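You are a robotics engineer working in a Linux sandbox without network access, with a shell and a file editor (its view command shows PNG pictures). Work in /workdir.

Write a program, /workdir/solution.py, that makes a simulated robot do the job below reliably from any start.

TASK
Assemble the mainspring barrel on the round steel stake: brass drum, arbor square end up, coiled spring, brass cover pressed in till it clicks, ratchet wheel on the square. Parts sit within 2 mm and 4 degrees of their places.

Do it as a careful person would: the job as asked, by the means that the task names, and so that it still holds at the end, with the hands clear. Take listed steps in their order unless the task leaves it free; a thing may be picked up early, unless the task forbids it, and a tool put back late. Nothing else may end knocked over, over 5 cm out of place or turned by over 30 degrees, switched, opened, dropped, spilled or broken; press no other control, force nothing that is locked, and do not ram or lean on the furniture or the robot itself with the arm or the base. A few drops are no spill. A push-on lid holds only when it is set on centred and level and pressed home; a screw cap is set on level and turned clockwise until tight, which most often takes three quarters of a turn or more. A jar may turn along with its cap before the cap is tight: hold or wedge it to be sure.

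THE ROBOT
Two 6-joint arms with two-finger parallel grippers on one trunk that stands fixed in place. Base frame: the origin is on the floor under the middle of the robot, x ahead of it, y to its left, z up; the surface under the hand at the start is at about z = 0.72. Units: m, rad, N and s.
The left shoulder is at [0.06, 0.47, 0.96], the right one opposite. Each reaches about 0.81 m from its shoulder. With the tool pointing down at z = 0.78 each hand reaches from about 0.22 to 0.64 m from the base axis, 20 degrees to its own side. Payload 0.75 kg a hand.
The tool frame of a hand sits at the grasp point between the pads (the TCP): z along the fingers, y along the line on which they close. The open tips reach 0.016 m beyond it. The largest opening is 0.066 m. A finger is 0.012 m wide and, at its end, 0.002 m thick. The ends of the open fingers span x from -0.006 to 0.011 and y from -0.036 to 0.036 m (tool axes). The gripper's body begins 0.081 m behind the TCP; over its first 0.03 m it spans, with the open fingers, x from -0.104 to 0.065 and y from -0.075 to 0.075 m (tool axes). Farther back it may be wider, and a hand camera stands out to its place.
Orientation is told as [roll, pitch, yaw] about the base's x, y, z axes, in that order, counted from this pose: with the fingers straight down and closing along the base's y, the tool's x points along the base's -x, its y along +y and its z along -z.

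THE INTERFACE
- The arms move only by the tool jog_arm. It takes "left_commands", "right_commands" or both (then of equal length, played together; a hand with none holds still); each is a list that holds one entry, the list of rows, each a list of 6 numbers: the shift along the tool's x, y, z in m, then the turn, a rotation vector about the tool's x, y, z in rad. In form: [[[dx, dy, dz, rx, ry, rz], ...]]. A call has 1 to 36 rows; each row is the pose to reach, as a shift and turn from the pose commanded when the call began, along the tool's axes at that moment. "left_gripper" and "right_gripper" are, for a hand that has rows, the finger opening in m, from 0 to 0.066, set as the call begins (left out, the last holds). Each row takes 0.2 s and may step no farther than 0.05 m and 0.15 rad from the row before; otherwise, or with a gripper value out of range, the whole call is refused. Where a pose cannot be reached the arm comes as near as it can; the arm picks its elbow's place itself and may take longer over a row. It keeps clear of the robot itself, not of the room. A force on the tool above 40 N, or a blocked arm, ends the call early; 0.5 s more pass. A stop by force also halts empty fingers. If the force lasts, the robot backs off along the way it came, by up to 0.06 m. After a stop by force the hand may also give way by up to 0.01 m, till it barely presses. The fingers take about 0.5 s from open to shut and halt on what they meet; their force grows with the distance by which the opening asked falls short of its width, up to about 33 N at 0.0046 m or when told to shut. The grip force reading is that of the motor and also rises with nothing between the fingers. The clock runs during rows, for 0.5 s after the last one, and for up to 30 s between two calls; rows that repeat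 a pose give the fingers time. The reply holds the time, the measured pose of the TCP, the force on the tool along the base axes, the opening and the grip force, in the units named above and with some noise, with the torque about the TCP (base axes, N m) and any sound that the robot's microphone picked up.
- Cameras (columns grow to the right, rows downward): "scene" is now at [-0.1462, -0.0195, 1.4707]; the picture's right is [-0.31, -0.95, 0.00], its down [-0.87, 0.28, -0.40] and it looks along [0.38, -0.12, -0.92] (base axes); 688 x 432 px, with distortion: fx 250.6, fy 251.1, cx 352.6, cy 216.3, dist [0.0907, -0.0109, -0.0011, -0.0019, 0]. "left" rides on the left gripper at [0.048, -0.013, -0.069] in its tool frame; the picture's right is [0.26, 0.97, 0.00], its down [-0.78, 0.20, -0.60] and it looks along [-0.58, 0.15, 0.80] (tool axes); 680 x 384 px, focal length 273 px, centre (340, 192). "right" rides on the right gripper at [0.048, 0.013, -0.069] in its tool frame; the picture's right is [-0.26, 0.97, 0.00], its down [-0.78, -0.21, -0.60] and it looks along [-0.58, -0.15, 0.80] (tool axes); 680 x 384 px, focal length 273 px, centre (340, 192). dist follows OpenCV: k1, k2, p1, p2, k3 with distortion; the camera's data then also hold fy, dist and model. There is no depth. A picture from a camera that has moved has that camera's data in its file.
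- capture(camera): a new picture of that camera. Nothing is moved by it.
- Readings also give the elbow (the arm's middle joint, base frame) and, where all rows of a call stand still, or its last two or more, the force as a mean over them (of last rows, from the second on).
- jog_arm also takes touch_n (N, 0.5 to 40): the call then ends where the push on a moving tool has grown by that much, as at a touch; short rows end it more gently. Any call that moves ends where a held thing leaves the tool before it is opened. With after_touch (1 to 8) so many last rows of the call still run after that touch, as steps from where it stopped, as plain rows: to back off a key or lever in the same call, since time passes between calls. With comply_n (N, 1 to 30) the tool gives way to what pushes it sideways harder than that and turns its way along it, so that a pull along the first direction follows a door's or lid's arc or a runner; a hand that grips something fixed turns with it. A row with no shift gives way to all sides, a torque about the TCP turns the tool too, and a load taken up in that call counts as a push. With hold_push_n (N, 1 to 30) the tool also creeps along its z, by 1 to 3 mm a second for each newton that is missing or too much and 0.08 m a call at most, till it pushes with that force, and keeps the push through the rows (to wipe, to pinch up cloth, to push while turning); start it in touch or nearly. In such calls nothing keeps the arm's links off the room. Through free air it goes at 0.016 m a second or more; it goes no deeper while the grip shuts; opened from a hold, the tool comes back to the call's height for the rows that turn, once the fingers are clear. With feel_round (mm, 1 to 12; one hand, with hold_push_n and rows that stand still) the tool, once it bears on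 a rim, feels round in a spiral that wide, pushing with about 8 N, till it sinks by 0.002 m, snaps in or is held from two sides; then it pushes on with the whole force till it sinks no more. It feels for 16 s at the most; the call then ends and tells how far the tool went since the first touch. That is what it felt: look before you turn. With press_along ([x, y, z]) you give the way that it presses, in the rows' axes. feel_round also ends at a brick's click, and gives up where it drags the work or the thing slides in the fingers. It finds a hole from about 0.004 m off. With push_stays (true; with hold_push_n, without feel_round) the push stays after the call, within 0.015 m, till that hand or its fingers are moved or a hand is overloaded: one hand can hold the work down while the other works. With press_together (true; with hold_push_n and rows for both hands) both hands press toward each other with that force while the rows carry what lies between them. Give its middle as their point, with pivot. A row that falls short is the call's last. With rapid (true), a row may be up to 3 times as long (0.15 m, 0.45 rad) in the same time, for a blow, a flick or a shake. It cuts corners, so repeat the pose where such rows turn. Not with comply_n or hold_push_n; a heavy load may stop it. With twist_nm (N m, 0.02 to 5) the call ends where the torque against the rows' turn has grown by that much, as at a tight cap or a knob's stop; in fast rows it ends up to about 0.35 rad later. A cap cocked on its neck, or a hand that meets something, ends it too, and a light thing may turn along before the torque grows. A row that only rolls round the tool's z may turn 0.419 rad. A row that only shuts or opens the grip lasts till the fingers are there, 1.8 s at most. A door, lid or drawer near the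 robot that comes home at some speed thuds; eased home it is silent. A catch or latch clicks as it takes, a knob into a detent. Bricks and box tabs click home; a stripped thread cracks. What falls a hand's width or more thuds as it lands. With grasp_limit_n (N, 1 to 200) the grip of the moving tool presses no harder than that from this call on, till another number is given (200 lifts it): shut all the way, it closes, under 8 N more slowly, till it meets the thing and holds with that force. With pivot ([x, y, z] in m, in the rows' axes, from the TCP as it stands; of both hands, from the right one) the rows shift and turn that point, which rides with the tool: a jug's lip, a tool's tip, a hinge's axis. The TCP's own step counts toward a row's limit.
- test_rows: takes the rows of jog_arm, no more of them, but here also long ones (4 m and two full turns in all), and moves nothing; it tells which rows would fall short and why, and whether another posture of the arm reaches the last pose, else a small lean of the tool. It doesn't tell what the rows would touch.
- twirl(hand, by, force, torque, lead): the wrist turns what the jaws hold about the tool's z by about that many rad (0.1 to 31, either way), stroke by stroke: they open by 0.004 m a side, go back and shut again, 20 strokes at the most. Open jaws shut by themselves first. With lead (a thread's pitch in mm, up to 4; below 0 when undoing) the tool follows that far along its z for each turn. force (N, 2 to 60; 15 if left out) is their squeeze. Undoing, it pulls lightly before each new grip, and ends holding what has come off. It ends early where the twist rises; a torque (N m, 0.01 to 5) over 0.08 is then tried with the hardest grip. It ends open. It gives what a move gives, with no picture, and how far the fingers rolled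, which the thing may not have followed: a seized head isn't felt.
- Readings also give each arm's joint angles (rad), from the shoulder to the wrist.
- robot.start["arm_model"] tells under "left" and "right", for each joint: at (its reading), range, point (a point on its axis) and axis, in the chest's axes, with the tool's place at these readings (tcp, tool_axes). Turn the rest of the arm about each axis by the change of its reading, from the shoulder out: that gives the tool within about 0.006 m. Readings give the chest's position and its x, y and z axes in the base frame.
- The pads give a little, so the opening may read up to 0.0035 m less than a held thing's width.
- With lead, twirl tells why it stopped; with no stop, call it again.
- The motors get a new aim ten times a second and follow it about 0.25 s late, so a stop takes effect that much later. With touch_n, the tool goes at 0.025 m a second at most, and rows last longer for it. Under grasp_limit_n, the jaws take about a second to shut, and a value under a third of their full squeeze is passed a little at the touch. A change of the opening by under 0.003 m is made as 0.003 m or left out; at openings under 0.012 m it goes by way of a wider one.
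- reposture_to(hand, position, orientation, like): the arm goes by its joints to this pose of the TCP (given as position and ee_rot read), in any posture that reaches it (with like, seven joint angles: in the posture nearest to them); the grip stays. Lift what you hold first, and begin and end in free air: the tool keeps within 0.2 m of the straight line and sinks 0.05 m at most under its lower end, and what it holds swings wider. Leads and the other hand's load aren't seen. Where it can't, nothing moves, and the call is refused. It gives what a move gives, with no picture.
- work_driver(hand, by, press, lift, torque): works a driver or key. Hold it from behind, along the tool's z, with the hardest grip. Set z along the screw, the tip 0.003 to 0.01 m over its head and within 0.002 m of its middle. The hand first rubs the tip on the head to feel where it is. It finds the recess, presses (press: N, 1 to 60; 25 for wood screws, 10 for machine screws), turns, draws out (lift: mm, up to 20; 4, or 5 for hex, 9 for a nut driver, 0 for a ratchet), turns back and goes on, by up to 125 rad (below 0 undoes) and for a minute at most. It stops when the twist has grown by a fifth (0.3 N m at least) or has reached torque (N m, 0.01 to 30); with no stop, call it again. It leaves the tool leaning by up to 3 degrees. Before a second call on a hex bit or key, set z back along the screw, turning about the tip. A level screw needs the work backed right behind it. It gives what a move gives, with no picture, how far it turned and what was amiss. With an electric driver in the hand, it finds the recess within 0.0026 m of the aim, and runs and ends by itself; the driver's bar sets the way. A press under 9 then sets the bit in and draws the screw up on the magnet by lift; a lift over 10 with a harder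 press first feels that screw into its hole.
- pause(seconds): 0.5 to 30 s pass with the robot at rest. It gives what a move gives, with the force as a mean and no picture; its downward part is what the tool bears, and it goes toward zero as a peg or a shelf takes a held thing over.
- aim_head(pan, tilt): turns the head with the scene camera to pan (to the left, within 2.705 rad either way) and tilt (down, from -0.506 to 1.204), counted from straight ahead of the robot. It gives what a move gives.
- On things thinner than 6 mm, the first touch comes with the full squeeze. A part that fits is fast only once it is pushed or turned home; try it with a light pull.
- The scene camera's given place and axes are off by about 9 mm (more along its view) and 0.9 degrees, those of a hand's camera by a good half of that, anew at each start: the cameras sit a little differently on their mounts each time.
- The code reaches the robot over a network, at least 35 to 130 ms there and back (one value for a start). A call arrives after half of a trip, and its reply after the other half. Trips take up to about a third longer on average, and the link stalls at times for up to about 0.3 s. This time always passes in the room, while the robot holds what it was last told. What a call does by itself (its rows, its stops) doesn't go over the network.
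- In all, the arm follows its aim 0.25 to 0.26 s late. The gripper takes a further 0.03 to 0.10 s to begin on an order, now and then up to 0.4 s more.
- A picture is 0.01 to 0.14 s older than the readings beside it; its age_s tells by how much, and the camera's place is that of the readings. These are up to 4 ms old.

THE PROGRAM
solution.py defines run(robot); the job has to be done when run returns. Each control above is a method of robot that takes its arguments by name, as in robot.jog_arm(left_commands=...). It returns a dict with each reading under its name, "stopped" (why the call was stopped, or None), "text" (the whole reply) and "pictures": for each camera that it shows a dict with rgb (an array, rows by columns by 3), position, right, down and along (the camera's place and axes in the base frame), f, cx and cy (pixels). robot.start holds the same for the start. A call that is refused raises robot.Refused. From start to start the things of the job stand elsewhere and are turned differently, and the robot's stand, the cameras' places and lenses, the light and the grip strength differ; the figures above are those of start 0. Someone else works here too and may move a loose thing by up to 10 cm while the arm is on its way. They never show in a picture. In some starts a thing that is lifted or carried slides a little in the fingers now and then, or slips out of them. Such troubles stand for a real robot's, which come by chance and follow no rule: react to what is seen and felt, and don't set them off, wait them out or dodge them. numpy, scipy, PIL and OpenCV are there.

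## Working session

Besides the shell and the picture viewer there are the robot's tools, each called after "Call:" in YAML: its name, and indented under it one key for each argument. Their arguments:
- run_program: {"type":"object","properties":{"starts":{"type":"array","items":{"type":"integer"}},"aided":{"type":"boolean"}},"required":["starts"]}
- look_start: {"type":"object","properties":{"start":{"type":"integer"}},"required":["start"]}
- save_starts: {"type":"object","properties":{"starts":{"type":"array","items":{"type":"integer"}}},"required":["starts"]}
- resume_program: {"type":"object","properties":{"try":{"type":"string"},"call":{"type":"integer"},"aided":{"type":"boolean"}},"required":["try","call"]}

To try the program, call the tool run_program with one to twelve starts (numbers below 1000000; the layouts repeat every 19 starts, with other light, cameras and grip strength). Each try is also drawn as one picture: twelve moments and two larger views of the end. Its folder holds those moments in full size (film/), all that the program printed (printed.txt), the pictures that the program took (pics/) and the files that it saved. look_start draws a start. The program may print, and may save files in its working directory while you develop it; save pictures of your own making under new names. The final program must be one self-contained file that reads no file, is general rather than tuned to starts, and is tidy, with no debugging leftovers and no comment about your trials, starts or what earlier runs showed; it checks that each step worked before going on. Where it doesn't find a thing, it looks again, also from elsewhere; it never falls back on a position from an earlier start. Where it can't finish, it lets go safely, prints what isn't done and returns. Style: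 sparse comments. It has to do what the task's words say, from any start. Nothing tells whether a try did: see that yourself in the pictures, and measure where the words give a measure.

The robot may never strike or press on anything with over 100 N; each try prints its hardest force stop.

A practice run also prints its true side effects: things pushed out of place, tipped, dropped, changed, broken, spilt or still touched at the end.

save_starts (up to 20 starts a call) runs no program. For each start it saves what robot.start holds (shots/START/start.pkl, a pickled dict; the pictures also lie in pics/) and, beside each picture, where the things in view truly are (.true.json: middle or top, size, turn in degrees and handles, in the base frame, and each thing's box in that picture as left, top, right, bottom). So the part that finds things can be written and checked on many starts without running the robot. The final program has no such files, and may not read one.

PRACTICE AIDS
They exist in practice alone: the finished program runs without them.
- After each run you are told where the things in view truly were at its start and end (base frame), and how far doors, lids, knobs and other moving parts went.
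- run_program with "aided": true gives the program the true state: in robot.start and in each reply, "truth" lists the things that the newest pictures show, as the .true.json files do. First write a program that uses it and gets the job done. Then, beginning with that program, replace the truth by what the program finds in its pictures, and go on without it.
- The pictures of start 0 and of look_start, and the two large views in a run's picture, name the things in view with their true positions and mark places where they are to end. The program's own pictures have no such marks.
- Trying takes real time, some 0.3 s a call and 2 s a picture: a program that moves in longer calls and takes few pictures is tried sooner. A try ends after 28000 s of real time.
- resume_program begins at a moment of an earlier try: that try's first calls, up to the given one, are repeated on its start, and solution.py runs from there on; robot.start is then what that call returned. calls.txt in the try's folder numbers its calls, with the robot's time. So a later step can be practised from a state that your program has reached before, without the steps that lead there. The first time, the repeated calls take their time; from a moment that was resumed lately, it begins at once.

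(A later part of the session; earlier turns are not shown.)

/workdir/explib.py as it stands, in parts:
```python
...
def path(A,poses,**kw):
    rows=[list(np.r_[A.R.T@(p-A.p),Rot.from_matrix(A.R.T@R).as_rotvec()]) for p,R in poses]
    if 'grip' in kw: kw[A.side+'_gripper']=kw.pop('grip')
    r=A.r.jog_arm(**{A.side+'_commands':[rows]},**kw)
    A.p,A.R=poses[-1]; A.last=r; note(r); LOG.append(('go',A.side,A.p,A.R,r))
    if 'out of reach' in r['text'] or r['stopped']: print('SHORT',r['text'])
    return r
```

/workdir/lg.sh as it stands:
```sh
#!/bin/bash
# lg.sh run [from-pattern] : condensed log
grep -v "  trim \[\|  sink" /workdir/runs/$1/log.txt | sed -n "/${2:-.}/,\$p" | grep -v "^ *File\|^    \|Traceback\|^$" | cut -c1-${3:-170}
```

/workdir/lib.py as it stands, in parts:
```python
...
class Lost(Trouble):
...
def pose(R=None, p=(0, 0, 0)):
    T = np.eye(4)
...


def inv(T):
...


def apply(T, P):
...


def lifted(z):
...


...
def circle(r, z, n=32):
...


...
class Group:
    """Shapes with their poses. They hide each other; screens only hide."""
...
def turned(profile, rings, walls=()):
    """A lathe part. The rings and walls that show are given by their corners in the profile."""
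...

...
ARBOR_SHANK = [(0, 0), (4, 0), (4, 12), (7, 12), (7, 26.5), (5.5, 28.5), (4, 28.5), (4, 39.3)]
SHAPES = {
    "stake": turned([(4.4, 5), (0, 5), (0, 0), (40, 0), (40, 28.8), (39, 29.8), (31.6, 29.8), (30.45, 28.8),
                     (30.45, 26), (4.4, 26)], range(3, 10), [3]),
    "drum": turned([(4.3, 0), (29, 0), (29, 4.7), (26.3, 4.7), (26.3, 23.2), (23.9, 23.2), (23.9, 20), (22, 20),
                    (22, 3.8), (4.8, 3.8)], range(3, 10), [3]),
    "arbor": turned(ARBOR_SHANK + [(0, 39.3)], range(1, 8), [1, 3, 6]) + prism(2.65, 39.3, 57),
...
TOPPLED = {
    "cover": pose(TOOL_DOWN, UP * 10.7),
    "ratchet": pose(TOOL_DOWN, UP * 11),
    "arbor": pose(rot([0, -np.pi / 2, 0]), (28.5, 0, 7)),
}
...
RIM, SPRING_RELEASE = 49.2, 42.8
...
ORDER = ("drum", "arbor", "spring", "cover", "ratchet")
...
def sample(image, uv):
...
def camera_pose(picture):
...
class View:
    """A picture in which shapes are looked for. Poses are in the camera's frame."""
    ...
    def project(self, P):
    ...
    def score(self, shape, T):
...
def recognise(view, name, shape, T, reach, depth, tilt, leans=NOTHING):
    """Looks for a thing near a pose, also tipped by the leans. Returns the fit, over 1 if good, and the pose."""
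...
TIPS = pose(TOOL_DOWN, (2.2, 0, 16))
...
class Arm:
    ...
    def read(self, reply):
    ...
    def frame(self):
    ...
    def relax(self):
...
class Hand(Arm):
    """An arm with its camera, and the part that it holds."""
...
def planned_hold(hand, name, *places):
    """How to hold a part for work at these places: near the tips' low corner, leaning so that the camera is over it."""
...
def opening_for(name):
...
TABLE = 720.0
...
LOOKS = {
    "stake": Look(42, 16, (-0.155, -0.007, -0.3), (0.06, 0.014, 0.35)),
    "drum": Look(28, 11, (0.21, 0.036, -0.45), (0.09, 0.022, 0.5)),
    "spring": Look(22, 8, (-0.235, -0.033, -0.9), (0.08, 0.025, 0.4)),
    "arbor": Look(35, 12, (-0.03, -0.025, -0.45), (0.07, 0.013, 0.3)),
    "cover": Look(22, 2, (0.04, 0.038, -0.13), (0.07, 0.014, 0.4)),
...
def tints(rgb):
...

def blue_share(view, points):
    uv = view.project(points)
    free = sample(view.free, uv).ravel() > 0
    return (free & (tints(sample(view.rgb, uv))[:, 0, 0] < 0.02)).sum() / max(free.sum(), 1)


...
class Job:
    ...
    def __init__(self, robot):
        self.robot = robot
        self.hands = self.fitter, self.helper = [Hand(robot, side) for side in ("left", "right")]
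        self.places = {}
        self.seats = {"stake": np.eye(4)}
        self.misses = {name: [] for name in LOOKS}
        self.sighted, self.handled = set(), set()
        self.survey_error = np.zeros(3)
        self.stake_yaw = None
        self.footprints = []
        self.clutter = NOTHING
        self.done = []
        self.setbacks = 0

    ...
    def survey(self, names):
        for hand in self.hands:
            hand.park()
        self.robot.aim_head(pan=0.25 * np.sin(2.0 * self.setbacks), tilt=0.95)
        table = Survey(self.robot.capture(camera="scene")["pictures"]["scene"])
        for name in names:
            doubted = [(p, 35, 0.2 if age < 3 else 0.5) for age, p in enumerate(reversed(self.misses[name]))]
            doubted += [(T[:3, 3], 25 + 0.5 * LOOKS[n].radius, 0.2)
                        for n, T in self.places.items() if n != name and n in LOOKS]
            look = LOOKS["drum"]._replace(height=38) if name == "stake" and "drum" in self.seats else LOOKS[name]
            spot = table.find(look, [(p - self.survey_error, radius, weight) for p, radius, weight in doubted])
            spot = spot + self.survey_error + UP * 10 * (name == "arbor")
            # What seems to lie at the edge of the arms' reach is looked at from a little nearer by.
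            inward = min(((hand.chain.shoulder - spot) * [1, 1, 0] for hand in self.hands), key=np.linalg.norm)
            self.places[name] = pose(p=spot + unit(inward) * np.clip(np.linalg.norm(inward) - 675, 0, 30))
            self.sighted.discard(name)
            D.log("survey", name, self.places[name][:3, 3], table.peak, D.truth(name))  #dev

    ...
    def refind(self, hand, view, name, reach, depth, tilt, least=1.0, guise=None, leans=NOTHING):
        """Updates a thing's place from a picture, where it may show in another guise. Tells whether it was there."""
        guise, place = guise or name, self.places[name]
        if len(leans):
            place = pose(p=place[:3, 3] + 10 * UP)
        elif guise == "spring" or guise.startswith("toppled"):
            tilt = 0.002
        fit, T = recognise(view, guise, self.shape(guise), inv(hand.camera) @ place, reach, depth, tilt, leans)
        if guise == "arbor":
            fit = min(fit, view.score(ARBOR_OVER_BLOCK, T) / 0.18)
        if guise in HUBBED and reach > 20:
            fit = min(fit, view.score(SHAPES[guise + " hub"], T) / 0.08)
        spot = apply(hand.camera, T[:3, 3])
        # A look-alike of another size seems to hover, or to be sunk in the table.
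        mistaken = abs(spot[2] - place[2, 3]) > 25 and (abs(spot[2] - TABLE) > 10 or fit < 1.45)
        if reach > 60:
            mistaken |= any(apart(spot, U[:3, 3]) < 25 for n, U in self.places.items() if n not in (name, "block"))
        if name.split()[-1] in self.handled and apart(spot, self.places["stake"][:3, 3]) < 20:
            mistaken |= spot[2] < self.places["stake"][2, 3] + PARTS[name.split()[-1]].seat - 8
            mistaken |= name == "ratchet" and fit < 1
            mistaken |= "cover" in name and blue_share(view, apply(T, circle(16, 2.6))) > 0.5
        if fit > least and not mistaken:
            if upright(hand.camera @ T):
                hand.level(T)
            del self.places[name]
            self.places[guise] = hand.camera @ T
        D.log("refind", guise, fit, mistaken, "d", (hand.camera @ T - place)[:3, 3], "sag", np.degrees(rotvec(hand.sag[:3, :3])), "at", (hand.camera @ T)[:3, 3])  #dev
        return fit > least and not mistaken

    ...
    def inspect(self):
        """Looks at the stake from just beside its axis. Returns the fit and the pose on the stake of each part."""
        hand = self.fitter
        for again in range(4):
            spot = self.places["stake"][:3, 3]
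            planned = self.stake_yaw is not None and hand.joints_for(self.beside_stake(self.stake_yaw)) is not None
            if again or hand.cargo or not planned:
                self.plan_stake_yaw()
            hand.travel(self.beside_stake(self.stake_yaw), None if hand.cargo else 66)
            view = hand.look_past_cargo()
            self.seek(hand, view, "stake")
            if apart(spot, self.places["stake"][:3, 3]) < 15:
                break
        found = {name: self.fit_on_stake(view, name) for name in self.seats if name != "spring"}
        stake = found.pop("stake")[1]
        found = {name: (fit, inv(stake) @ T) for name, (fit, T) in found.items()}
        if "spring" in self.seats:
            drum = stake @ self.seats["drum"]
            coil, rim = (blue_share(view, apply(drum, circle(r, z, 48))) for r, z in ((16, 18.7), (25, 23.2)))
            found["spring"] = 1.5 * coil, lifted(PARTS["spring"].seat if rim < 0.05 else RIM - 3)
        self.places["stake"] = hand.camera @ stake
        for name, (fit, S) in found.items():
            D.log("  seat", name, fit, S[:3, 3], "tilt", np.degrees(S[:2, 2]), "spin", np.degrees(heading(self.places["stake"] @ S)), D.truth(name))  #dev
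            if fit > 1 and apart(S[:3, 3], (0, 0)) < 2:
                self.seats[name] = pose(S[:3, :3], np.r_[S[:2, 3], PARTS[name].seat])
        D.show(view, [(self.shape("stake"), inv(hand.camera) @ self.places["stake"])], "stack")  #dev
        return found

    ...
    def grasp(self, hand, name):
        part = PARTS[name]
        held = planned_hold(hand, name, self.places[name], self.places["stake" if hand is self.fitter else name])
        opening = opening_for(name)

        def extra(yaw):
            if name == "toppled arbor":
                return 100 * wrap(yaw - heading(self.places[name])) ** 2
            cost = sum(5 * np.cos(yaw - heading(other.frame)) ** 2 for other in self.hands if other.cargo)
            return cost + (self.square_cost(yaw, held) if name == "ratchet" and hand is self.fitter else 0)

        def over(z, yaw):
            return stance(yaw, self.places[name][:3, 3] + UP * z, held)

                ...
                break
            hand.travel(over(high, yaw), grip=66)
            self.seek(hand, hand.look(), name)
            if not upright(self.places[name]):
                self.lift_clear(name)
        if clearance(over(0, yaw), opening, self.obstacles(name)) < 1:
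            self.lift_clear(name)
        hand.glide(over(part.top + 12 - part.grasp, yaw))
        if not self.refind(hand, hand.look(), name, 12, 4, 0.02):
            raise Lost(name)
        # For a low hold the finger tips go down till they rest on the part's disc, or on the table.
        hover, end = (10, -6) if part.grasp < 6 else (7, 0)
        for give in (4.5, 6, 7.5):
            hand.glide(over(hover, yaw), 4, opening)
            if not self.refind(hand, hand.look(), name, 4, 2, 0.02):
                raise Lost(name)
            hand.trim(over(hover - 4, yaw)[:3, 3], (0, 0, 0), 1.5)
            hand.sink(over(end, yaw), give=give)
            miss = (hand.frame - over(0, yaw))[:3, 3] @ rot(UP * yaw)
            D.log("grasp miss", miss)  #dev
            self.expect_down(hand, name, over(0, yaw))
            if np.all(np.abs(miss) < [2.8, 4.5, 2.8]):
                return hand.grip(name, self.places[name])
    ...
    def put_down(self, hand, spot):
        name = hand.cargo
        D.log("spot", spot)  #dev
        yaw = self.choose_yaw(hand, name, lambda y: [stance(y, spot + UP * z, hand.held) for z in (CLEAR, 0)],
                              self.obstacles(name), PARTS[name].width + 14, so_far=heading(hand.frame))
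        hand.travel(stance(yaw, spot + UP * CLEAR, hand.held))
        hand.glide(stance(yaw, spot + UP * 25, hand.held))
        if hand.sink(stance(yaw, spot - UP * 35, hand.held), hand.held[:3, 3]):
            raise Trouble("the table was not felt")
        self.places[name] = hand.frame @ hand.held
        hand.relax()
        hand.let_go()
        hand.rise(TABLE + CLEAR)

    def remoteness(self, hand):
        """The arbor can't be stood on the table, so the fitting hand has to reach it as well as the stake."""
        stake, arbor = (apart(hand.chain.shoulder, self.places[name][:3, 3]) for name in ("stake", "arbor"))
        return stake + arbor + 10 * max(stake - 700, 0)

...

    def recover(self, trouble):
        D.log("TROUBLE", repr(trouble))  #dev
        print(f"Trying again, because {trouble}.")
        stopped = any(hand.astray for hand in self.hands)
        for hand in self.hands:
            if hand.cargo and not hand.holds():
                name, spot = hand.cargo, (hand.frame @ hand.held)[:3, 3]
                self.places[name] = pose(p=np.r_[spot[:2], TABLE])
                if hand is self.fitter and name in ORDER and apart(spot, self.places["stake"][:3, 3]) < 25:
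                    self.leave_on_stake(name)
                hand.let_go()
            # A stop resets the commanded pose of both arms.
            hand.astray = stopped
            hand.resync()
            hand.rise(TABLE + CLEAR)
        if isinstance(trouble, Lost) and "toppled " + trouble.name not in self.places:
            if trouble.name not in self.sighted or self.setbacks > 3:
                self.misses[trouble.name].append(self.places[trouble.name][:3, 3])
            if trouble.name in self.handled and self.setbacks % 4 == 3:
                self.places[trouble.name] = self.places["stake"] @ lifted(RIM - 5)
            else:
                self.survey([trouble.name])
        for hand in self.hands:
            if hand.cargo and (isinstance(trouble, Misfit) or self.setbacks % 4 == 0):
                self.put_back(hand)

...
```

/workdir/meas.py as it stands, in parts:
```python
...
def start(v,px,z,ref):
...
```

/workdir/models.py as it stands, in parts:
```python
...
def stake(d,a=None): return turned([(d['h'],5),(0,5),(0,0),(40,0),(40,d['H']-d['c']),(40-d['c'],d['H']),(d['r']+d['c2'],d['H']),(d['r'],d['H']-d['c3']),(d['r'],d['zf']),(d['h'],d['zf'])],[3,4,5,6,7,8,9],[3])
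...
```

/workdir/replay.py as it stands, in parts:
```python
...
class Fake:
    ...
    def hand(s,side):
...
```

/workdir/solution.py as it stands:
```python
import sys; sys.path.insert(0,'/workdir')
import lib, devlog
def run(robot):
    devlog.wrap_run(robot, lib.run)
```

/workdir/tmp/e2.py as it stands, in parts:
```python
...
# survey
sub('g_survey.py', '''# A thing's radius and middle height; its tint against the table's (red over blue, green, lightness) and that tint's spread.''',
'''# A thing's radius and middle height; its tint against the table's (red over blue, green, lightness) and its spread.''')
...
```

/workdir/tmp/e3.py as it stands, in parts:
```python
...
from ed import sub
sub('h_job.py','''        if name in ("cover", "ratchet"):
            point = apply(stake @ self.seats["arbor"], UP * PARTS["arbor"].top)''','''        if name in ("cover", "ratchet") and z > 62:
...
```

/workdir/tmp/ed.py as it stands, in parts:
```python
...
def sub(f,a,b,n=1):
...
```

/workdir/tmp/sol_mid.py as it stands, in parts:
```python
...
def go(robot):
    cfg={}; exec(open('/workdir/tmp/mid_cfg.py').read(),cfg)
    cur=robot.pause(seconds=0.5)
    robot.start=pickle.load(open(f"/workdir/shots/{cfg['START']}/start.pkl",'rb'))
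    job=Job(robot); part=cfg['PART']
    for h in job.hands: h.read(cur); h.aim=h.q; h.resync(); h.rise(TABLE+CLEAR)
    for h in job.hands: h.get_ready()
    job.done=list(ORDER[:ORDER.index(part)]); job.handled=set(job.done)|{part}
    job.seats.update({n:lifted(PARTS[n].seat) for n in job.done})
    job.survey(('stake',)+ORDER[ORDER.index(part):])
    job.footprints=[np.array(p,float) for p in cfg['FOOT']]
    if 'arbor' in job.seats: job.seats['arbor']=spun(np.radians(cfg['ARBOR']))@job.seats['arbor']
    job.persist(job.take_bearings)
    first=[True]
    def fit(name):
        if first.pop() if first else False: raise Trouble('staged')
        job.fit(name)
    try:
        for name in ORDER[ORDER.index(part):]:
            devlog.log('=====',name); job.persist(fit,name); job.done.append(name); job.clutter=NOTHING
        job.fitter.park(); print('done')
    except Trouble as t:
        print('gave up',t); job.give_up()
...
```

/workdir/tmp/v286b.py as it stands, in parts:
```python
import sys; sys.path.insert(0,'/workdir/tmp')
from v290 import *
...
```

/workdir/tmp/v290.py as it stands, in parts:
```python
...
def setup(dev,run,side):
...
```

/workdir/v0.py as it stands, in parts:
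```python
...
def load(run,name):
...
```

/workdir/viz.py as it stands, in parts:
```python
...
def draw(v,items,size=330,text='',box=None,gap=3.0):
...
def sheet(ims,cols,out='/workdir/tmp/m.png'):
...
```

```bash
cd /workdir; python3 - <<'E'
import sys
sys.path.insert(0,'/workdir/tmp')
from ed import sub
sub('g_survey.py','''def blue_share(view, points):
    uv = view.project(points)
    free = sample(view.free, uv).ravel() > 0
    return (free & (tints(sample(view.rgb, uv))[:, 0, 0] < 0.02)).sum() / max(free.sum(), 1)
''','''def cold_share(view, points, warmth=0.02):
    """The share of the points that show blue or grey rather than brass or wood."""
    uv = view.project(points)
    free = sample(view.free, uv).ravel() > 0
    return (free & (tints(sample(view.rgb, uv))[:, 0, 0] < warmth)).sum() / max(free.sum(), 1)
''')
sub('h_job.py','''"cover" in name and blue_share(''','''"cover" in name and cold_share(''')
sub('h_job.py','''coil, rim = (blue_share(''','''coil, rim = (cold_share(''')
sub('h_job.py','''        if reach > 60:
            mistaken |= any(''','''        if guise == "toppled arbor":
            around = apply(T, circle(1, 0, 32) * [36, 14, 0])
            mistaken |= fit < 1 or cold_share(view, around, 0.5 * np.median(tints(view.rgb)[..., 0])) > 0.4
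        if reach > 60:
            mistaken |= any(''')
sub('h_job.py','''        self.sighted, self.handled = set(), set()
''','''        self.sighted, self.handled = set(), set()
        self.left_at = {}
''')
sub('h_job.py','''        self.misses = {name: [] for name in LOOKS}
''','''        self.misses = {name: [] for name in ("stake", *ORDER)}
''')
sub('h_job.py','''            look = LOOKS["drum"]._replace(height=38) if name == "stake" and "drum" in self.seats else LOOKS[name]
''','''            look = LOOKS["drum"]._replace(height=38) if name == "stake" and "drum" in self.seats else LOOKS[name]
            if name == "arbor" and name in self.handled:
                look = LOOKS["toppled arbor"]
''')
sub('h_job.py','''UP * 10 * (name == "arbor")''','''UP * 10 * (look is LOOKS["arbor"])''')
sub('h_job.py','''        held = planned_hold(hand, name, self.places[name], self.places["stake" if hand is self.fitter else name])
        opening = opening_for(name)

        def extra(yaw):''','''        opening, least = opening_for(name), 0.8 if name == "arbor" and name in self.handled else 1.0

        def extra(yaw):''')
sub('h_job.py','''        for again in range(4):
            high = max(65,''','''        for again in range(4):
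            held = planned_hold(hand, name, self.places[name], self.places["stake" if hand is self.fitter else name])
            high = max(65,''')
sub('h_job.py','''        if not self.refind(hand, hand.look(), name, 12, 4, 0.02):
            raise Lost(name)
''','''        view = hand.look()
        if not self.refind(hand, view, name, 12, 4, 0.02) and not self.refind(hand, view, name, 12, 10, 0.05, least):
            raise Lost(name)
''')
sub('h_job.py','''            if not self.refind(hand, hand.look(), name, 4, 2, 0.02):''','''            if not self.refind(hand, hand.look(), name, 4, 2, 0.02, least):''')
sub('h_job.py','''        self.places[name] = hand.frame @ hand.held
        hand.relax()''','''        self.places[name] = self.left_at[name] = hand.frame @ hand.held
        hand.relax()''')
sub('h_job.py','''                self.places[name] = pose(p=np.r_[spot[:2], TABLE])
''','''                self.places[name] = self.left_at[name] = pose(p=np.r_[spot[:2], TABLE])
''')
sub('h_job.py','''            if trouble.name not in self.sighted or self.setbacks > 3:
                self.misses[trouble.name].append(self.places[trouble.name][:3, 3])
            if trouble.name in self.handled and self.setbacks % 4 == 3:
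                self.places[trouble.name] = self.places["stake"] @ lifted(RIM - 5)
            else:
                self.survey([trouble.name])
''','''            self.guess_anew(trouble.name)
''')
sub('h_job.py','''    def recover(self, trouble):
''','''    def guess_anew(self, lost):
        """Where to look next: by turns where the overview suggests, on the stake, and where it left the fingers."""
        name = lost.split()[-1]
        self.places[name] = self.places.pop(lost)
        if lost not in self.sighted or self.setbacks > 3:
            self.misses[name].append(self.places[name][:3, 3])
        if name in self.handled and self.setbacks % 4 == 3:
            self.places[name] = self.places["stake"] @ lifted(RIM - 5)
        elif name in self.left_at and self.setbacks in (5, 9):
            self.places[name] = self.left_at[name]
        else:
            self.survey([name])

    def recover(self, trouble):
''')
sub('h_job.py','''"""The arbor can't be stood on the table, so the fitting hand has to reach it as well as the stake."""''','''"""The arbor is best not set down on the way, so the fitting hand should reach it as well as the stake."""''')
E
grep -n "Lost(" src/*.py; grep -n "class Lost" -A8 src/*.py; python3 build.py; awk 'length>120 && !/#dev/' lib.py; sed -n 84,135p runs/069_start286/calls.txt | awk '{printf "%s:%s ", $1,$4}'; echo; sed -n 205,222p runs/069_start290/calls.txt | awk '{printf "%s:%s ", $1,$4}'
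```

```text
src/a_base.py:24:class Lost(Trouble):
src/e_hand.py:68:            raise Lost(name)
src/h_job.py:111:        raise Lost(name)
src/h_job.py:216:        raise Misfit("no pose of the hand reaches there") if hand.cargo else Lost(name)
src/h_job.py:302:            raise Lost(name)
src/h_job.py:308:                raise Lost(name)
src/a_base.py:24:class Lost(Trouble):
src/a_base.py-25-    def __init__(self, name):
src/a_base.py-26-        super().__init__(f"the {name} was not found within reach")
src/a_base.py-27-        self.name = name
src/a_base.py-28-
src/a_base.py-29-
src/a_base.py-30-# Geometry
src/a_base.py-31-
src/a_base.py-32-def unit(v):
84:test_rows 85:jog_arm 86:jog_arm 87:jog_arm 88:jog_arm 89:jog_arm 90:jog_arm 91:jog_arm 92:jog_arm 93:jog_arm 94:jog_arm 95:jog_arm 96:jog_arm 97:jog_arm 98:jog_arm 99:jog_arm 100:jog_arm 101:jog_arm 102:test_rows 103:jog_arm 104:capture 105:test_rows 106:jog_arm 107:capture 108:jog_arm 109:jog_arm 110:jog_arm 111:aim_head 112:capture 113:test_rows 114:jog_arm 115:capture 116:test_rows 117:jog_arm 118:jog_arm 119:capture 120:jog_arm 121:aim_head 122:capture 123:test_rows 124:jog_arm 125:capture 126:test_rows 127:jog_arm 128:jog_arm 129:capture 130:test_rows 131:jog_arm 132:jog_arm 133:capture 134:jog_arm 135:capture 
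205:jog_arm 206:jog_arm 207:jog_arm 208:capture 209:jog_arm 210:test_rows 211:jog_arm 212:capture 213:test_rows 214:jog_arm 215:capture 216:jog_arm 217:jog_arm 218:jog_arm 219:aim_head 220:capture 221:test_rows 222:jog_arm 
```

Call:
save_starts:
  starts: [286,290]

```text
shots/286: start.pkl, pics/000_scene.true.json, pics/000_right.true.json, pics/000_left.true.json
shots/290: start.pkl, pics/000_scene.true.json, pics/000_right.true.json, pics/000_left.true.json
```

```bash
cd /workdir; python3 - <<'E'
s=open('tmp/sol_mid.py').read()
s=s.replace("    first=[True]\n","""    if 'LEFT' in cfg: job.left_at[part]=pose(p=cfg['LEFT'])
    if 'AT' in cfg: job.places[part]=pose(p=cfg['AT'])
    if not cfg.get('HANDLED',True): job.handled.discard(part)
    first=[True]
""")
open('tmp/sol_mid.py','w').write(s)
E
cp tmp/sol_mid.py solution.py; cat > tmp/mid_cfg.py <<'E'
START=286; PART='arbor'; ARBOR=0; FOOT=[(397,131),(456,241),(334,-146),(330,-43),(494,-94),(420,0)]; LEFT=(400,140,720)
E
```

```text
(no output)
```

Call:
resume_program:
  try: "069_start286"
  call: 103
  aided: true

```text
start 286: the program ran to its end; ended at 725 s after 296 calls; force stops 0; side effects: none; picture: runs/072_start286/film.png
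truly, at the start (base frame, m): toothed barrel drum middle [0.397, 0.131, 0.731], turned 168.0 degrees; barrel arbor middle [0.456, 0.241, 0.758], turned -87.0 degrees; coiled mainspring middle [0.334, -0.146, 0.727], turned -38.0 degrees; ratchet wheel middle [0.33, -0.043, 0.726], turned -90.0 degrees; barrel cover middle [0.494, -0.094, 0.725], turned 62.0 degrees; round steel stake middle [0.42, 0.0, 0.735], turned -90.0 degrees; socket switch middle [0.578, -0.016, 0.751], turned to -12.0 degrees (shut -12.0, open 12.0); arbor block middle [0.456, 0.241, 0.731], turned -87.0 degrees; solder reel middle [0.545, 0.105, 0.732], turned 90.0 degrees; steel parts tray middle [0.56, 0.225, 0.729], turned 92.0 degrees; lighter button middle [0.687, -0.162, 0.725], slid to -0.0 (shut 0.0, open 0.004)
truly, at the end (base frame, m): toothed barrel drum middle [0.419, 0.0, 0.757], turned 140.0 degrees; coiled mainspring middle [0.419, -0.001, 0.757], turned -88.0 degrees; ratchet wheel middle [0.419, 0.0, 0.783], turned 145.0 degrees; barrel cover middle [0.419, 0.0, 0.772], turned 55.0 degrees; tub lid middle [0.538, -0.725, 0.756], turned 90.0 degrees; black screw tub middle [0.538, -0.725, 0.739], turned 90.0 degrees; arbor block middle [0.457, 0.24, 0.731], turned -87.0 degrees; movement cover middle [0.706, -0.357, 0.722], turned 19.0 degrees
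truly, parts that move: socket switch turns from -12 (shut) to 12 (open) degrees: -12 at the start, -12 to -12 on the way, -12 at the end; lighter button slides from 0 (shut) to 4 (open) mm: -0 at the start, -0 to -0 on the way, -0 at the end; meter dial turns from 0 (shut) to -100 (open) degrees: -0 at the start, -0 to -0 on the way, -0 at the end
Trying again, because staged.
Trying again, because the arbor was not found within reach.
Trying again, because the arbor lies another way up.
Trying again, because the toppled arbor was not found within reach.
Trying again, because the arbor was not found within reach.
Trying again, because the right arm stopped short: stopped in row 7 (right hand): the held thing left the tool; the commanded pose is now the measured one.
Trying again, because the right arm stopped short: stopped in row 7 (right hand): the held thing left the tool; the commanded pose is now the measured one.
done
```

```bash
cd /workdir; ./lg.sh 072_start286 "===== arbor" 180 | sed '/===== spring/q' | head -90
```

```text
 24 ===== arbor
 24 TROUBLE Trouble('staged')
 30 yaw left 2.49 cost 4.47 [1.2 0.8 1.4 -0.5 0.6 -2.2]
 32 refind arbor 0.53 False d [4.7 -6.7 -24.0] sag [1.3 -0.6 -0.2] at [329.7 -47.3 696.0]
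 32 refind toppled arbor 0.46 True d [5.6 -31.0 -32.2] sag [1.3 -0.6 -0.2] at [330.5 -71.6 687.8]
 32 refind arbor 0.53 True d [4.7 -6.7 -24.0] sag [1.3 -0.6 -0.2] at [329.7 -47.3 696.0]
 32 refind toppled arbor 0.46 True d [5.6 -31.0 -32.2] sag [1.3 -0.6 -0.2] at [330.5 -71.6 687.8]
 32 TROUBLE Lost('the arbor was not found within reach')
 36 survey arbor [550.0 -48.7 720.0] 0.13 (array([399., 141., 748.]), 0, -104.0)
 37 yaw right 4.71 cost 0.72 [0.8 0.9 1.3 0.5 0.7 2.0]
 39 refind stake 1.31 False d [5.1 -3.6 5.9] sag [3.8 -3.5 1.8] at [427.2 -7.6 725.4]
 39   seat drum 1.83 [0.4 -0.2 26.7] tilt [-0.0 0.0] spin -0.23 (array([420.,  -1., 757.]), 0, 138.0)
 41 refind stake 1.38 False d [-0.9 1.6 1.8] sag [1.7 -3.1 0.7] at [426.0 -5.9 727.0]
 43 refind stake 1.31 False d [0.2 -1.3 -0.7] sag [2.9 -3.6 1.3] at [426.1 -7.1 726.2]
 43 yaw error -1.47
 44 yaw right 4.45 cost 0.03 [0.6 1.1 0.9 0.6 0.8 2.0]
 46 refind arbor 0.61 False d [-57.0 -51.5 -5.8] sag [3.5 -3.6 0.0] at [497.7 -103.6 714.2]
 46 refind toppled arbor 1.31 False d [18.4 -24.6 -16.1] sag [3.5 -3.6 0.0] at [573.1 -76.7 703.9]
 46 TROUBLE Trouble('the arbor lies another way up')
 47 yaw right 4.45 cost 336.72 [0.5 1.1 1.0 0.7 0.8 1.8]
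 49 refind arbor 0.74 True d [-63.2 -22.9 39.0] sag [3.5 -3.6 0.0] at [509.9 -99.6 742.9]
 49 refind toppled arbor 0.98 True d [69.1 -5.0 8.3] sag [3.5 -3.6 0.0] at [642.2 -81.7 712.3]
 49 refind arbor 0.74 True d [-63.2 -22.9 39.0] sag [3.5 -3.6 0.0] at [509.9 -99.6 742.9]
 49 refind toppled arbor 1.19 True d [93.0 8.0 30.2] sag [3.5 -3.6 0.0] at [666.1 -68.7 734.2]
 49 TROUBLE Lost('the toppled arbor was not found within reach')
 52 survey arbor [554.0 10.0 720.0] 0.10 (array([399., 141., 748.]), 0, -104.0)
 53 yaw right 4.32 cost 16.42 [0.6 1.1 0.9 0.8 0.6 2.1]
 55 refind arbor 0.49 False d [9.1 8.7 -17.7] sag [3.5 -3.6 0.0] at [563.2 18.6 702.3]
 55 refind toppled arbor 0.67 True d [2.0 4.1 18.6] sag [3.5 -3.6 0.0] at [556.0 14.1 738.6]
 55 refind arbor 0.90 True d [-24.3 177.8 -42.9] sag [3.5 -3.6 0.0] at [529.8 187.8 677.1]
 55 refind toppled arbor 0.95 True d [-28.7 -126.4 -21.9] sag [3.5 -3.6 0.0] at [525.4 -116.4 698.1]
 55 TROUBLE Lost('the arbor was not found within reach')
 56 yaw right 3.67 cost 5.99 [1.2 1.1 0.9 -0.9 0.5 -1.9]
 59 refind arbor 0.92 False d [11.6 -14.8 -8.0] sag [1.4 3.4 -1.8] at [411.6 125.2 712.0]
 60 yaw right 3.80 cost 5.76 [1.1 1.2 0.8 -0.4 0.6 -2.4]
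 62 refind arbor 0.90 False d [-4.5 2.6 5.8] sag [2.5 2.6 -0.9] at [407.1 127.8 717.8]
 63 yaw right 3.80 cost 3.78 [1.1 1.1 0.9 -0.4 0.6 -2.4]
 65 refind arbor 1.13 False d [1.3 -0.8 -0.4] sag [2.4 2.2 -1.0] at [408.3 127.0 717.4]
 67 refind arbor 1.19 False d [1.3 -0.4 -1.0] sag [2.2 2.7 -1.2] at [409.6 126.7 716.5]
 71 grasp miss [-0.4 0.4 0.1]
 73 gripped 12.30 [2.1 2.1 23.3] 30.70
 76 held arbor 1.39 [1.5 1.6 23.0] tilt [-40.2 -0.6] spin 120.07 w 12.30
 77 yaw right 4.71 cost -0.12 [0.7 0.9 1.4 1.1 0.7 1.4]
 80 held arbor 1.14 [1.2 1.2 23.7] tilt [-40.8 -0.2] spin 124.46 w 12.30
 80 refind stake 1.28 False d [6.7 1.8 1.4] sag [2.3 -5.9 -1.1] at [432.8 -5.3 727.6]
 80   seat drum 1.33 [0.0 0.3 25.2] tilt [-0.0 0.0] spin -0.31 (array([420.,  -1., 757.]), 0, 138.0)
 83 held arbor 1.20 [1.1 1.3 25.1] tilt [-40.7 -0.3] spin 124.26 w 12.30
 83 refind stake 1.29 False d [1.0 -0.4 2.5] sag [2.4 -6.1 -1.1] at [433.9 -5.9 730.3]
 89   trim end [0.9 0.0 5.7]
 92 down [-0.1 -0.4 22.7] lag [-2.9 7.0 2.1 -2.5 5.0 -4.1] [0.4, -0.8, 1.6]
 93 held arbor 1.17 [1.2 1.2 25.4] tilt [-40.9 -0.3] spin 124.70 w 12.30
 97 end [0.9 1.1 19.7] lag [1.5 -3.6 2.1 -7.2 5.3 1.7] [-2.9, -3.4, 8.8]
 99 opened 0.20
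 99 opened 0.20
 99 opened 0.20
 99 opened 0.20
103 refind stake 1.27 False d [-6.3 -1.2 -3.1] sag [3.6 -4.3 0.0] at [427.6 -7.1 727.1]
103   seat drum 1.76 [0.0 0.2 25.6] tilt [-0.0 0.0] spin -0.26 (array([420.,  -1., 757.]), 0, 138.0)
103   seat arbor 1.39 [0.1 -0.3 17.7] tilt [-1.0 1.8] spin 47.59 (array([420.,  -1., 766.]), 0, -42.0)
103 ===== spring
```

```bash
cd /workdir; cat crop.py | head -30; ls runs/072_start286 runs/032_start96; cat devlog.py | head -70; cat src/b1_shape.py
```

```text
import sys,pickle,cv2,numpy as np
# crop.py out scale run:call[:x0,y0,x1,y1] ...
ims=[];C={}
for a in sys.argv[3:]:
    p=a.split(':'); R=C.setdefault(p[0],None) or pickle.load(open(f'runs/{p[0]}/rec.pkl','rb')); C[p[0]]=R
    im=list(R['log'][int(p[1])-1][2]['pictures'].values())[0]['rgb'][...,::-1]
    x0,y0,x1,y1=map(int,p[2].split(',')) if len(p)>2 else (170,60,510,384)
    im=cv2.resize(im[y0:y1,x0:x1],None,fx=float(sys.argv[2]),fy=float(sys.argv[2]),interpolation=cv2.INTER_CUBIC).copy()
    cv2.putText(im,p[0][4:]+':'+p[1],(2,12),0,.4,(255,0,255)); ims.append(im)
n=int(sys.argv[1]); H=max(i.shape[0] for i in ims); W=max(i.shape[1] for i in ims)
ims=[np.pad(i,((0,H-i.shape[0]),(0,W-i.shape[1]),(0,0))) for i in ims]+[np.zeros((H,W,3),np.uint8)]*(-len(ims)%n)
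cv2.imwrite('tmp/s.png',np.vstack([np.hstack(ims[i:i+n]) for i in range(0,len(ims),n)]))
runs/032_start96:
calls.txt
film
film.png
fits.png
log.txt
pics
printed.txt
rec.pkl
solution.py

runs/072_start286:
calls.txt
film
film.png
fits.png
log.txt
pics
printed.txt
rec.pkl
solution.py
import numpy as np, time
np.set_printoptions(precision=2,suppress=True,linewidth=200)
F=None; IMS=[]; ROBOT=None; MOVES=[]
def fmt(x):
    if isinstance(x,(float,np.floating)): return f'{x:.2f}'
    if isinstance(x,np.ndarray): return '['+' '.join(f'{v:.1f}' for v in x.ravel())+']'
    return str(x)
def log(*a):
    if F: F.write(f'{len(ROBOT.log):3d} '+' '.join(map(fmt,a))+'\n'); F.flush()
def show(view,items,text):
    if F:
        from viz import draw
        try: IMS.append(draw(view,items,220,f'{len(ROBOT.log)} {text}'))
        except Exception as e: pass
def extra(r): return [l for l in r['text'].split('\n') if l and not l.startswith(('time_s','left_','right_','chest','head','left joints','right joints'))]
def truth(n):
    from dev import NAMES
    t=ROBOT.truth.get(NAMES[n.split()[-1]]) if ROBOT else None
    return t and (np.array(t['centre'])*1000,t['tilt'],t['yaw'])
from dev import NAMES
def wrap_run(robot,go):
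    global F,ROBOT
    from dev import Rec
    from viz import sheet
    import traceback
    ROBOT=Rec(robot); F=open('log.txt','w'); t=time.time()
    try: go(ROBOT)
    except Exception as e:
        log('EXC',traceback.format_exc()); print('EXC',repr(e))
    finally:
        ROBOT.save(MOVES)
        if IMS: sheet(IMS,8,'fits.png')
        log('real',time.time()-t)

import pickle
def checkpoint(job,name):
    if not F: return
    rs=[job,*job.hands]; r=job.robot; reps=[h.reply for h in job.hands]
    for o in rs: o.robot=None
    for h in job.hands: h.reply=None
    pickle.dump(job,open(f'ck_{name}_{len(ROBOT.log)}.pkl','wb'))
    for o in rs: o.robot=r
    for h,x in zip(job.hands,reps): h.reply=x
def restore(robot,run,name):
    import glob
    job=pickle.load(open(glob.glob(f'/workdir/runs/{run}/ck_{name}_*.pkl')[0],'rb'))
    for o in [job,*job.hands]: o.robot=robot
    r=robot.pause(seconds=0.5)
    for h in job.hands: h.read(r)
    return job
# Shapes of the things

def square(half, z):
    return np.array([[half, half, z], [-half, half, z], [-half, -half, z], [half, -half, z]], float)


def circle(r, z, n=32):
    a = np.arange(n) * 2 * np.pi / n
    return np.c_[r * np.cos(a), r * np.sin(a), np.full(n, z)]


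def loop(P):
    return list(zip(P, np.roll(P, -1, axis=0)))


class Shape:
    """The edges that a thing shows, and the bodies that hide them. It stands on z = 0."""

    def __init__(self, rings=(), walls=(), lines=(), profiles=(), boxes=()):
        self.rings = np.reshape(rings, (-1, 2)).astype(float)
        self.walls = np.reshape(walls, (-1, 3)).astype(float)
        self.lines = np.reshape(lines, (-1, 2, 3)).astype(float)
        self.boxes = np.reshape(boxes, (-1, 3)).astype(float)
        self.faces = np.reshape([f for p in profiles for f in loop(np.array(p, float))], (-1, 2, 2))

    def __add__(self, other):
        both = Shape()
        for name in vars(both):
            setattr(both, name, np.concatenate([getattr(self, name), getattr(other, name)]))
        return both

    def corners(self):
        return np.vstack([circle(r, z) for r, z in self.rings] + [self.lines.reshape(-1, 3)])

    def hides(self, P, eye, skin=0.3):
        D = unit(eye - P) + 1e-9
        (r0, z0), (r1, z1) = self.faces.transpose(1, 2, 0)[..., None]
        z1 = np.where(np.abs(z1 - z0) < 1e-3, z0 + 1e-3, z1)
        slope = (r1 - r0) / (z1 - z0)
        r = r0 + slope * (P[:, 2] - z0)
        a = (D[:, :2] ** 2).sum(1) - (slope * D[:, 2]) ** 2
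        b = (P[:, :2] * D[:, :2]).sum(1) - r * slope * D[:, 2]
        root = b * b - a * ((P[:, :2] ** 2).sum(1) - r * r)
        out = np.zeros(len(P), bool)
        for sign in (-1, 1):
            s = (sign * np.sqrt(np.abs(root)) - b) / a
            part = (P[:, 2] + s * D[:, 2] - z0) / (z1 - z0)
            out |= ((root > 0) & (s > skin) & (part > 0) & (part < 1)).any(0)
        for half, low, high in self.boxes:
            s = (np.array([[-half, -half, low], [half, half, high]])[:, None] - P) / D
            out |= s.max(0).min(1) > np.maximum(s.min(0).max(1), 0) + skin
        return out

    def edges(self, eye, step):
        """Points on the edges that show from the eye, with the edges' directions."""
        points, ways = [], []
        for r, z in self.rings:
            P = circle(r, z, int(max(8, 2 * np.pi * r / step)))
            points.append(P)
            ways.append(P[:, [1, 0, 2]] * [-1 / r, 1 / r, 0])
        lines = list(self.lines)
        far = np.hypot(eye[0], eye[1])
        for r, z0, z1 in self.walls[self.walls[:, 0] < far]:
            for a in np.arctan2(eye[1], eye[0]) + np.array([-1, 1]) * np.arccos(r / far):
                lines.append([np.array([(r + 0.01) * np.cos(a), (r + 0.01) * np.sin(a), z]) for z in (z0, z1)])
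        for a, b in lines:
            n = int(np.linalg.norm(np.cross(b - a, unit(eye - a))) / step + 0.3)
            points.append(a + np.outer((np.arange(n) + 0.5) / max(n, 1), b - a))
            ways.append(np.tile(unit(b - a), (n, 1)))
        points, ways = np.vstack(points), np.vstack(ways)
        shown = ~self.hides(points, eye)
        return points[shown], ways[shown]


class Group:
    """Shapes with their poses. They hide each other; screens only hide."""

    def __init__(self, members, screens=()):
        self.members, self.screens = list(members), list(screens)

    def corners(self):
        return np.vstack([apply(T, shape.corners()) for shape, T in self.members])

    def edges(self, eye, step):
        points, ways = [], []
        for shape, T in self.members:
            P, W = shape.edges(apply(inv(T), eye), step)
            P, W = apply(T, P), W @ T[:3, :3].T
            for other, U in self.members + self.screens:
                if other is not shape:
                    shown = ~other.hides(apply(inv(U), P), apply(inv(U), eye))
                    P, W = P[shown], W[shown]
            points.append(P)
            ways.append(W)
        return np.vstack(points), np.vstack(ways)
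```

```bash
cd /workdir; cat > tmp/vtop.py <<'E'
import sys; sys.path.insert(0,'/workdir/tmp')
from v290 import *
RINGS=Group([(turned(ARBOR_SHANK + [(3, 39.3), (3, 57), (0, 57)], (1, 3, 4, 7, 9)),TOPPLED["arbor"])])
ims=[]
def rec(run,side,calls,spots,reaches=(45,)):
    R=pickle.load(open(f'runs/{run}/rec.pkl','rb'))
    class F: pass
    r=F(); r.start=pickle.load(open('shots/286/start.pkl','rb')) if 'arm_model' not in R['start'] else R['start']
    h=Hand(r,side); h.tips=h.nominal
    for n,spot in zip(calls,spots):
        p=R['log'][n-1][2]['pictures'][side]
        h.picture=lambda:View(p); h.width=66
        h.tool=camera_pose(p)@h.nominal@inv(TIPS)
        one(h,h.look(),f'{run[:3]} {n}',spot,reaches)
def one(h,view,tag,spot,reaches):
    for reach in reaches:
        fit,T=recognise(view,'toppled arbor',SHAPES['toppled arbor'],inv(h.camera)@pose(p=spot),reach,10,.002)
        pts=apply(T,circle(1,0,32)*[36,14,0])
        t=tints(sample(view.rgb,view.project(pts)))[:,0]
        print(tag,reach,'fit %.2f rings %.2f cold %.2f'%(fit,view.score(RINGS,T),cold_share(view,pts,0.5*np.median(tints(view.rgb)[...,0]))),np.median(t,0),t.std(0))
        ims.append(draw(view,[(SHAPES['toppled arbor'],T)],240,f'{tag} {fit:.2f}'))
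for run in ('031_start96','032_start96'):
    R=pickle.load(open(f'runs/{run}/rec.pkl','rb'))
    calls=[i+1 for i,l in enumerate(R['log']) if isinstance(l[2],dict) and 'left' in l[2].get('pictures',{})][:4]
    rec(run,'left',calls,[(430,120,718)]*4)
rec('072_start286','right',(46,49,55),[(555,-52,720),(573,-77,720),(554,10,720)],(45,130))
h,look=setup('070_start286','069_start286','left')
for n in (138,143,199,217,220): one(h,look(n),str(n),h.frame[:3,3]*[1,1,0]+[0,0,730],(130,))
sheet(ims,5,'tmp/s.png')
E
python3 tmp/vtop.py
```

```text
Traceback (most recent call last):
  File "/workdir/tmp/vtop.py", line 25, in <module>
    rec(run,'left',calls,[(430,120,718)]*4)
    ~~~^^^^^^^^^^^^^^^^^^^^^^^^^^^^^^^^^^^^
  File "/workdir/tmp/vtop.py", line 9, in rec
    h=Hand(r,side); h.tips=h.nominal
  File "/workdir/lib.py", line 855, in __init__
    picture = robot.start["pictures"][side]
              ~~~~~~~~~~~~~~~~~~~~~~~^^^^^^
KeyError: 'left'
```

View /workdir/tmp/s.png

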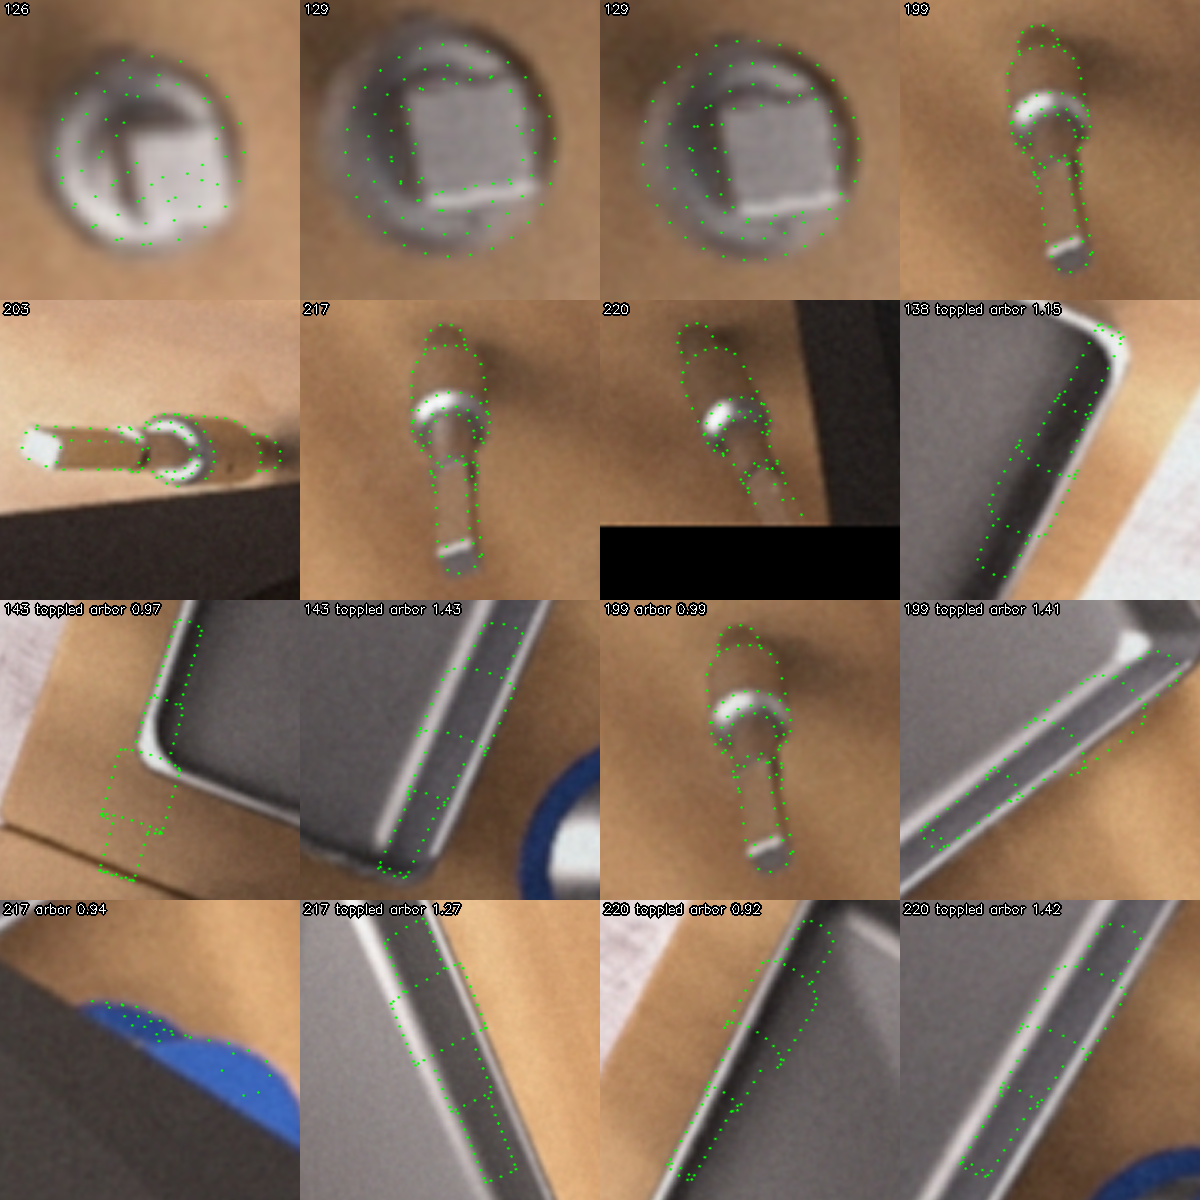

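```bash
cd /workdir; sed -i "s/r.start=pickle.load(open('shots\/286\/start.pkl','rb')) if .*/r.start=pickle.load(open('shots\/286\/start.pkl','rb'))/" tmp/vtop.py; python3 tmp/vtop.py
```

```text
031 6 45 fit 1.62 rings 0.16 cold 0.00 [ 0.14 -0.01  6.36] [0.01 0.   0.13]
031 10 45 fit 1.63 rings 0.14 cold 0.00 [ 0.14 -0.01  6.43] [0.02 0.01 0.16]
031 13 45 fit 1.42 rings 0.26 cold 0.00 [ 0.15 -0.01  6.3 ] [0.02 0.01 0.23]
031 15 45 fit 0.76 rings 0.11 cold 0.09 [ 0.13 -0.01  6.4 ] [0.04 0.01 0.25]
032 6 45 fit 1.62 rings 0.16 cold 0.00 [ 0.14 -0.01  6.36] [0.01 0.   0.13]
032 10 45 fit 1.70 rings 0.15 cold 0.00 [ 0.14 -0.01  6.44] [0.02 0.01 0.17]
032 13 45 fit 1.43 rings 0.27 cold 0.00 [ 0.15 -0.01  6.29] [0.02 0.01 0.23]
032 15 45 fit 1.30 rings 0.11 cold 0.09 [ 0.11 -0.    6.07] [0.07 0.01 1.36]
072 46 45 fit 1.18 rings 0.30 cold 0.03 [ 0.1  -0.03  6.37] [0.05 0.02 0.27]
072 46 130 fit 1.31 rings 0.16 cold 0.31 [ 0.1  -0.03  6.04] [0.05 0.03 0.56]
072 49 45 fit 1.20 rings 0.05 cold 0.03 [ 0.1  -0.03  5.95] [0.04 0.01 0.37]
072 49 130 fit 0.98 rings 0.11 cold 0.09 [ 0.1  -0.03  5.62] [0.05 0.01 0.49]
072 55 45 fit 0.99 rings 0.20 cold 0.28 [ 0.1  -0.01  6.14] [0.06 0.01 0.29]
072 55 130 fit 1.18 rings 0.12 cold 0.15 [ 0.08 -0.03  6.04] [0.02 0.01 0.43]
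138 130 fit 1.37 rings 0.06 cold 0.85 [ 0.02 -0.01  5.91] [0.02 0.   0.35]
143 130 fit 1.37 rings 0.07 cold 0.91 [ 0.01 -0.01  5.79] [0.01 0.01 0.24]
199 130 fit 1.35 rings 0.08 cold 0.59 [ 0.02 -0.01  5.84] [0.07 0.   0.17]
217 130 fit 1.38 rings 0.09 cold 0.66 [ 0.02 -0.01  5.94] [0.08 0.   0.19]
220 130 fit 1.45 rings 0.07 cold 0.88 [ 0.01 -0.01  5.83] [0.02 0.   0.21]
```

View /workdir/tmp/s.png

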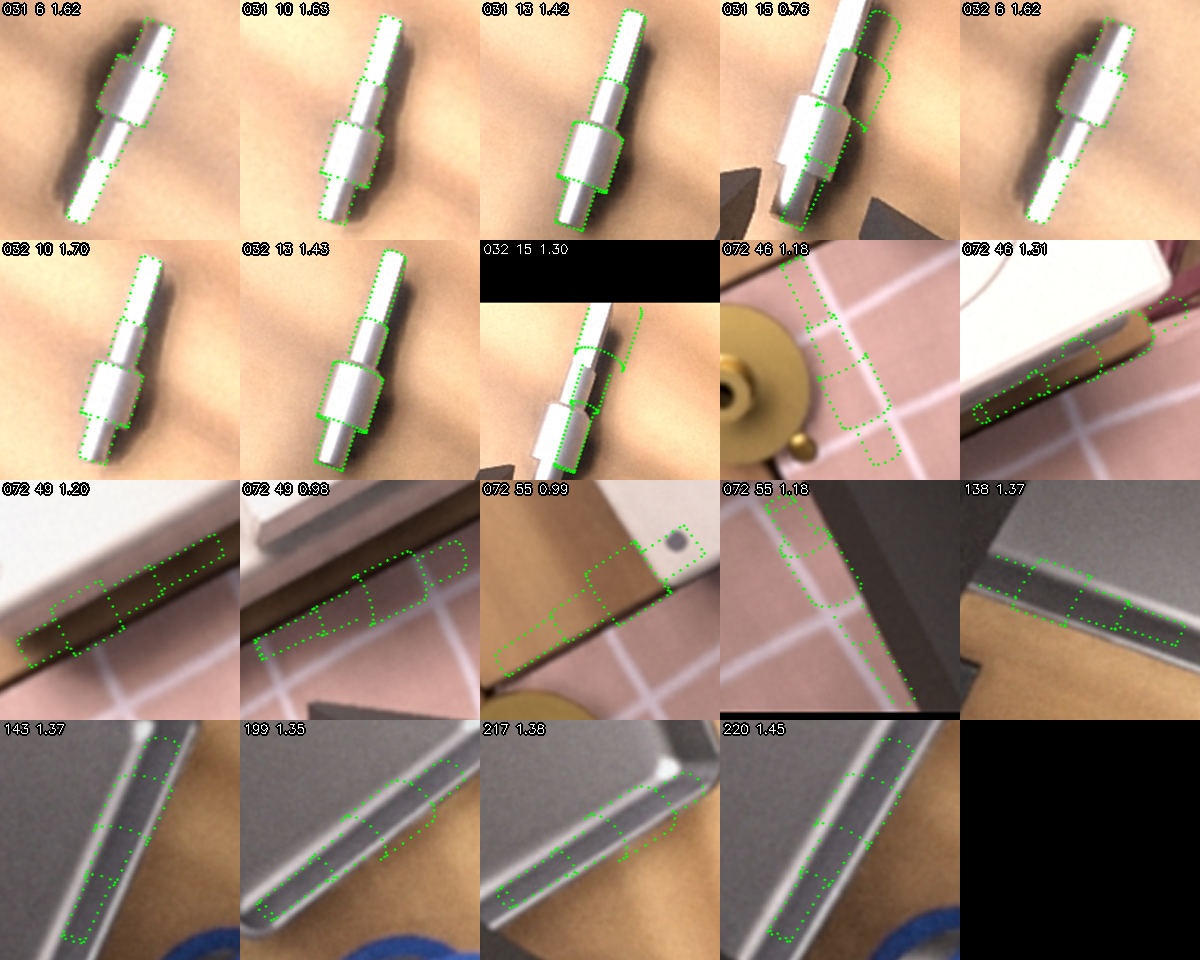

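```bash
cd /workdir; python3 - <<'E'
import sys
sys.path.insert(0,'/workdir/tmp')
from ed import sub
sub('h_job.py','''        if guise == "toppled arbor":
            around = apply(T, circle(1, 0, 32) * [36, 14, 0])
            mistaken |= fit < 1 or cold''','''        if guise == "toppled arbor" and reach > 20:
            # Any pair of straight edges looks somewhat like it.
            around = apply(T, circle(1, 0, 32) * [36, 14, 0])
            mistaken |= fit < 1.33 or cold''')
E
python3 build.py; cat > tmp/mid_cfg.py <<'E'
START=290; PART='ratchet'; ARBOR=-63; FOOT=[(572,211),(474,266),(371,166),(505,-18),(412,-50),(520,100)]; HANDLED=False
E
python3 tmp/pcrop.py 1 2.5 069_start290 270,50,440,220 241
```

```text
(no output)
```

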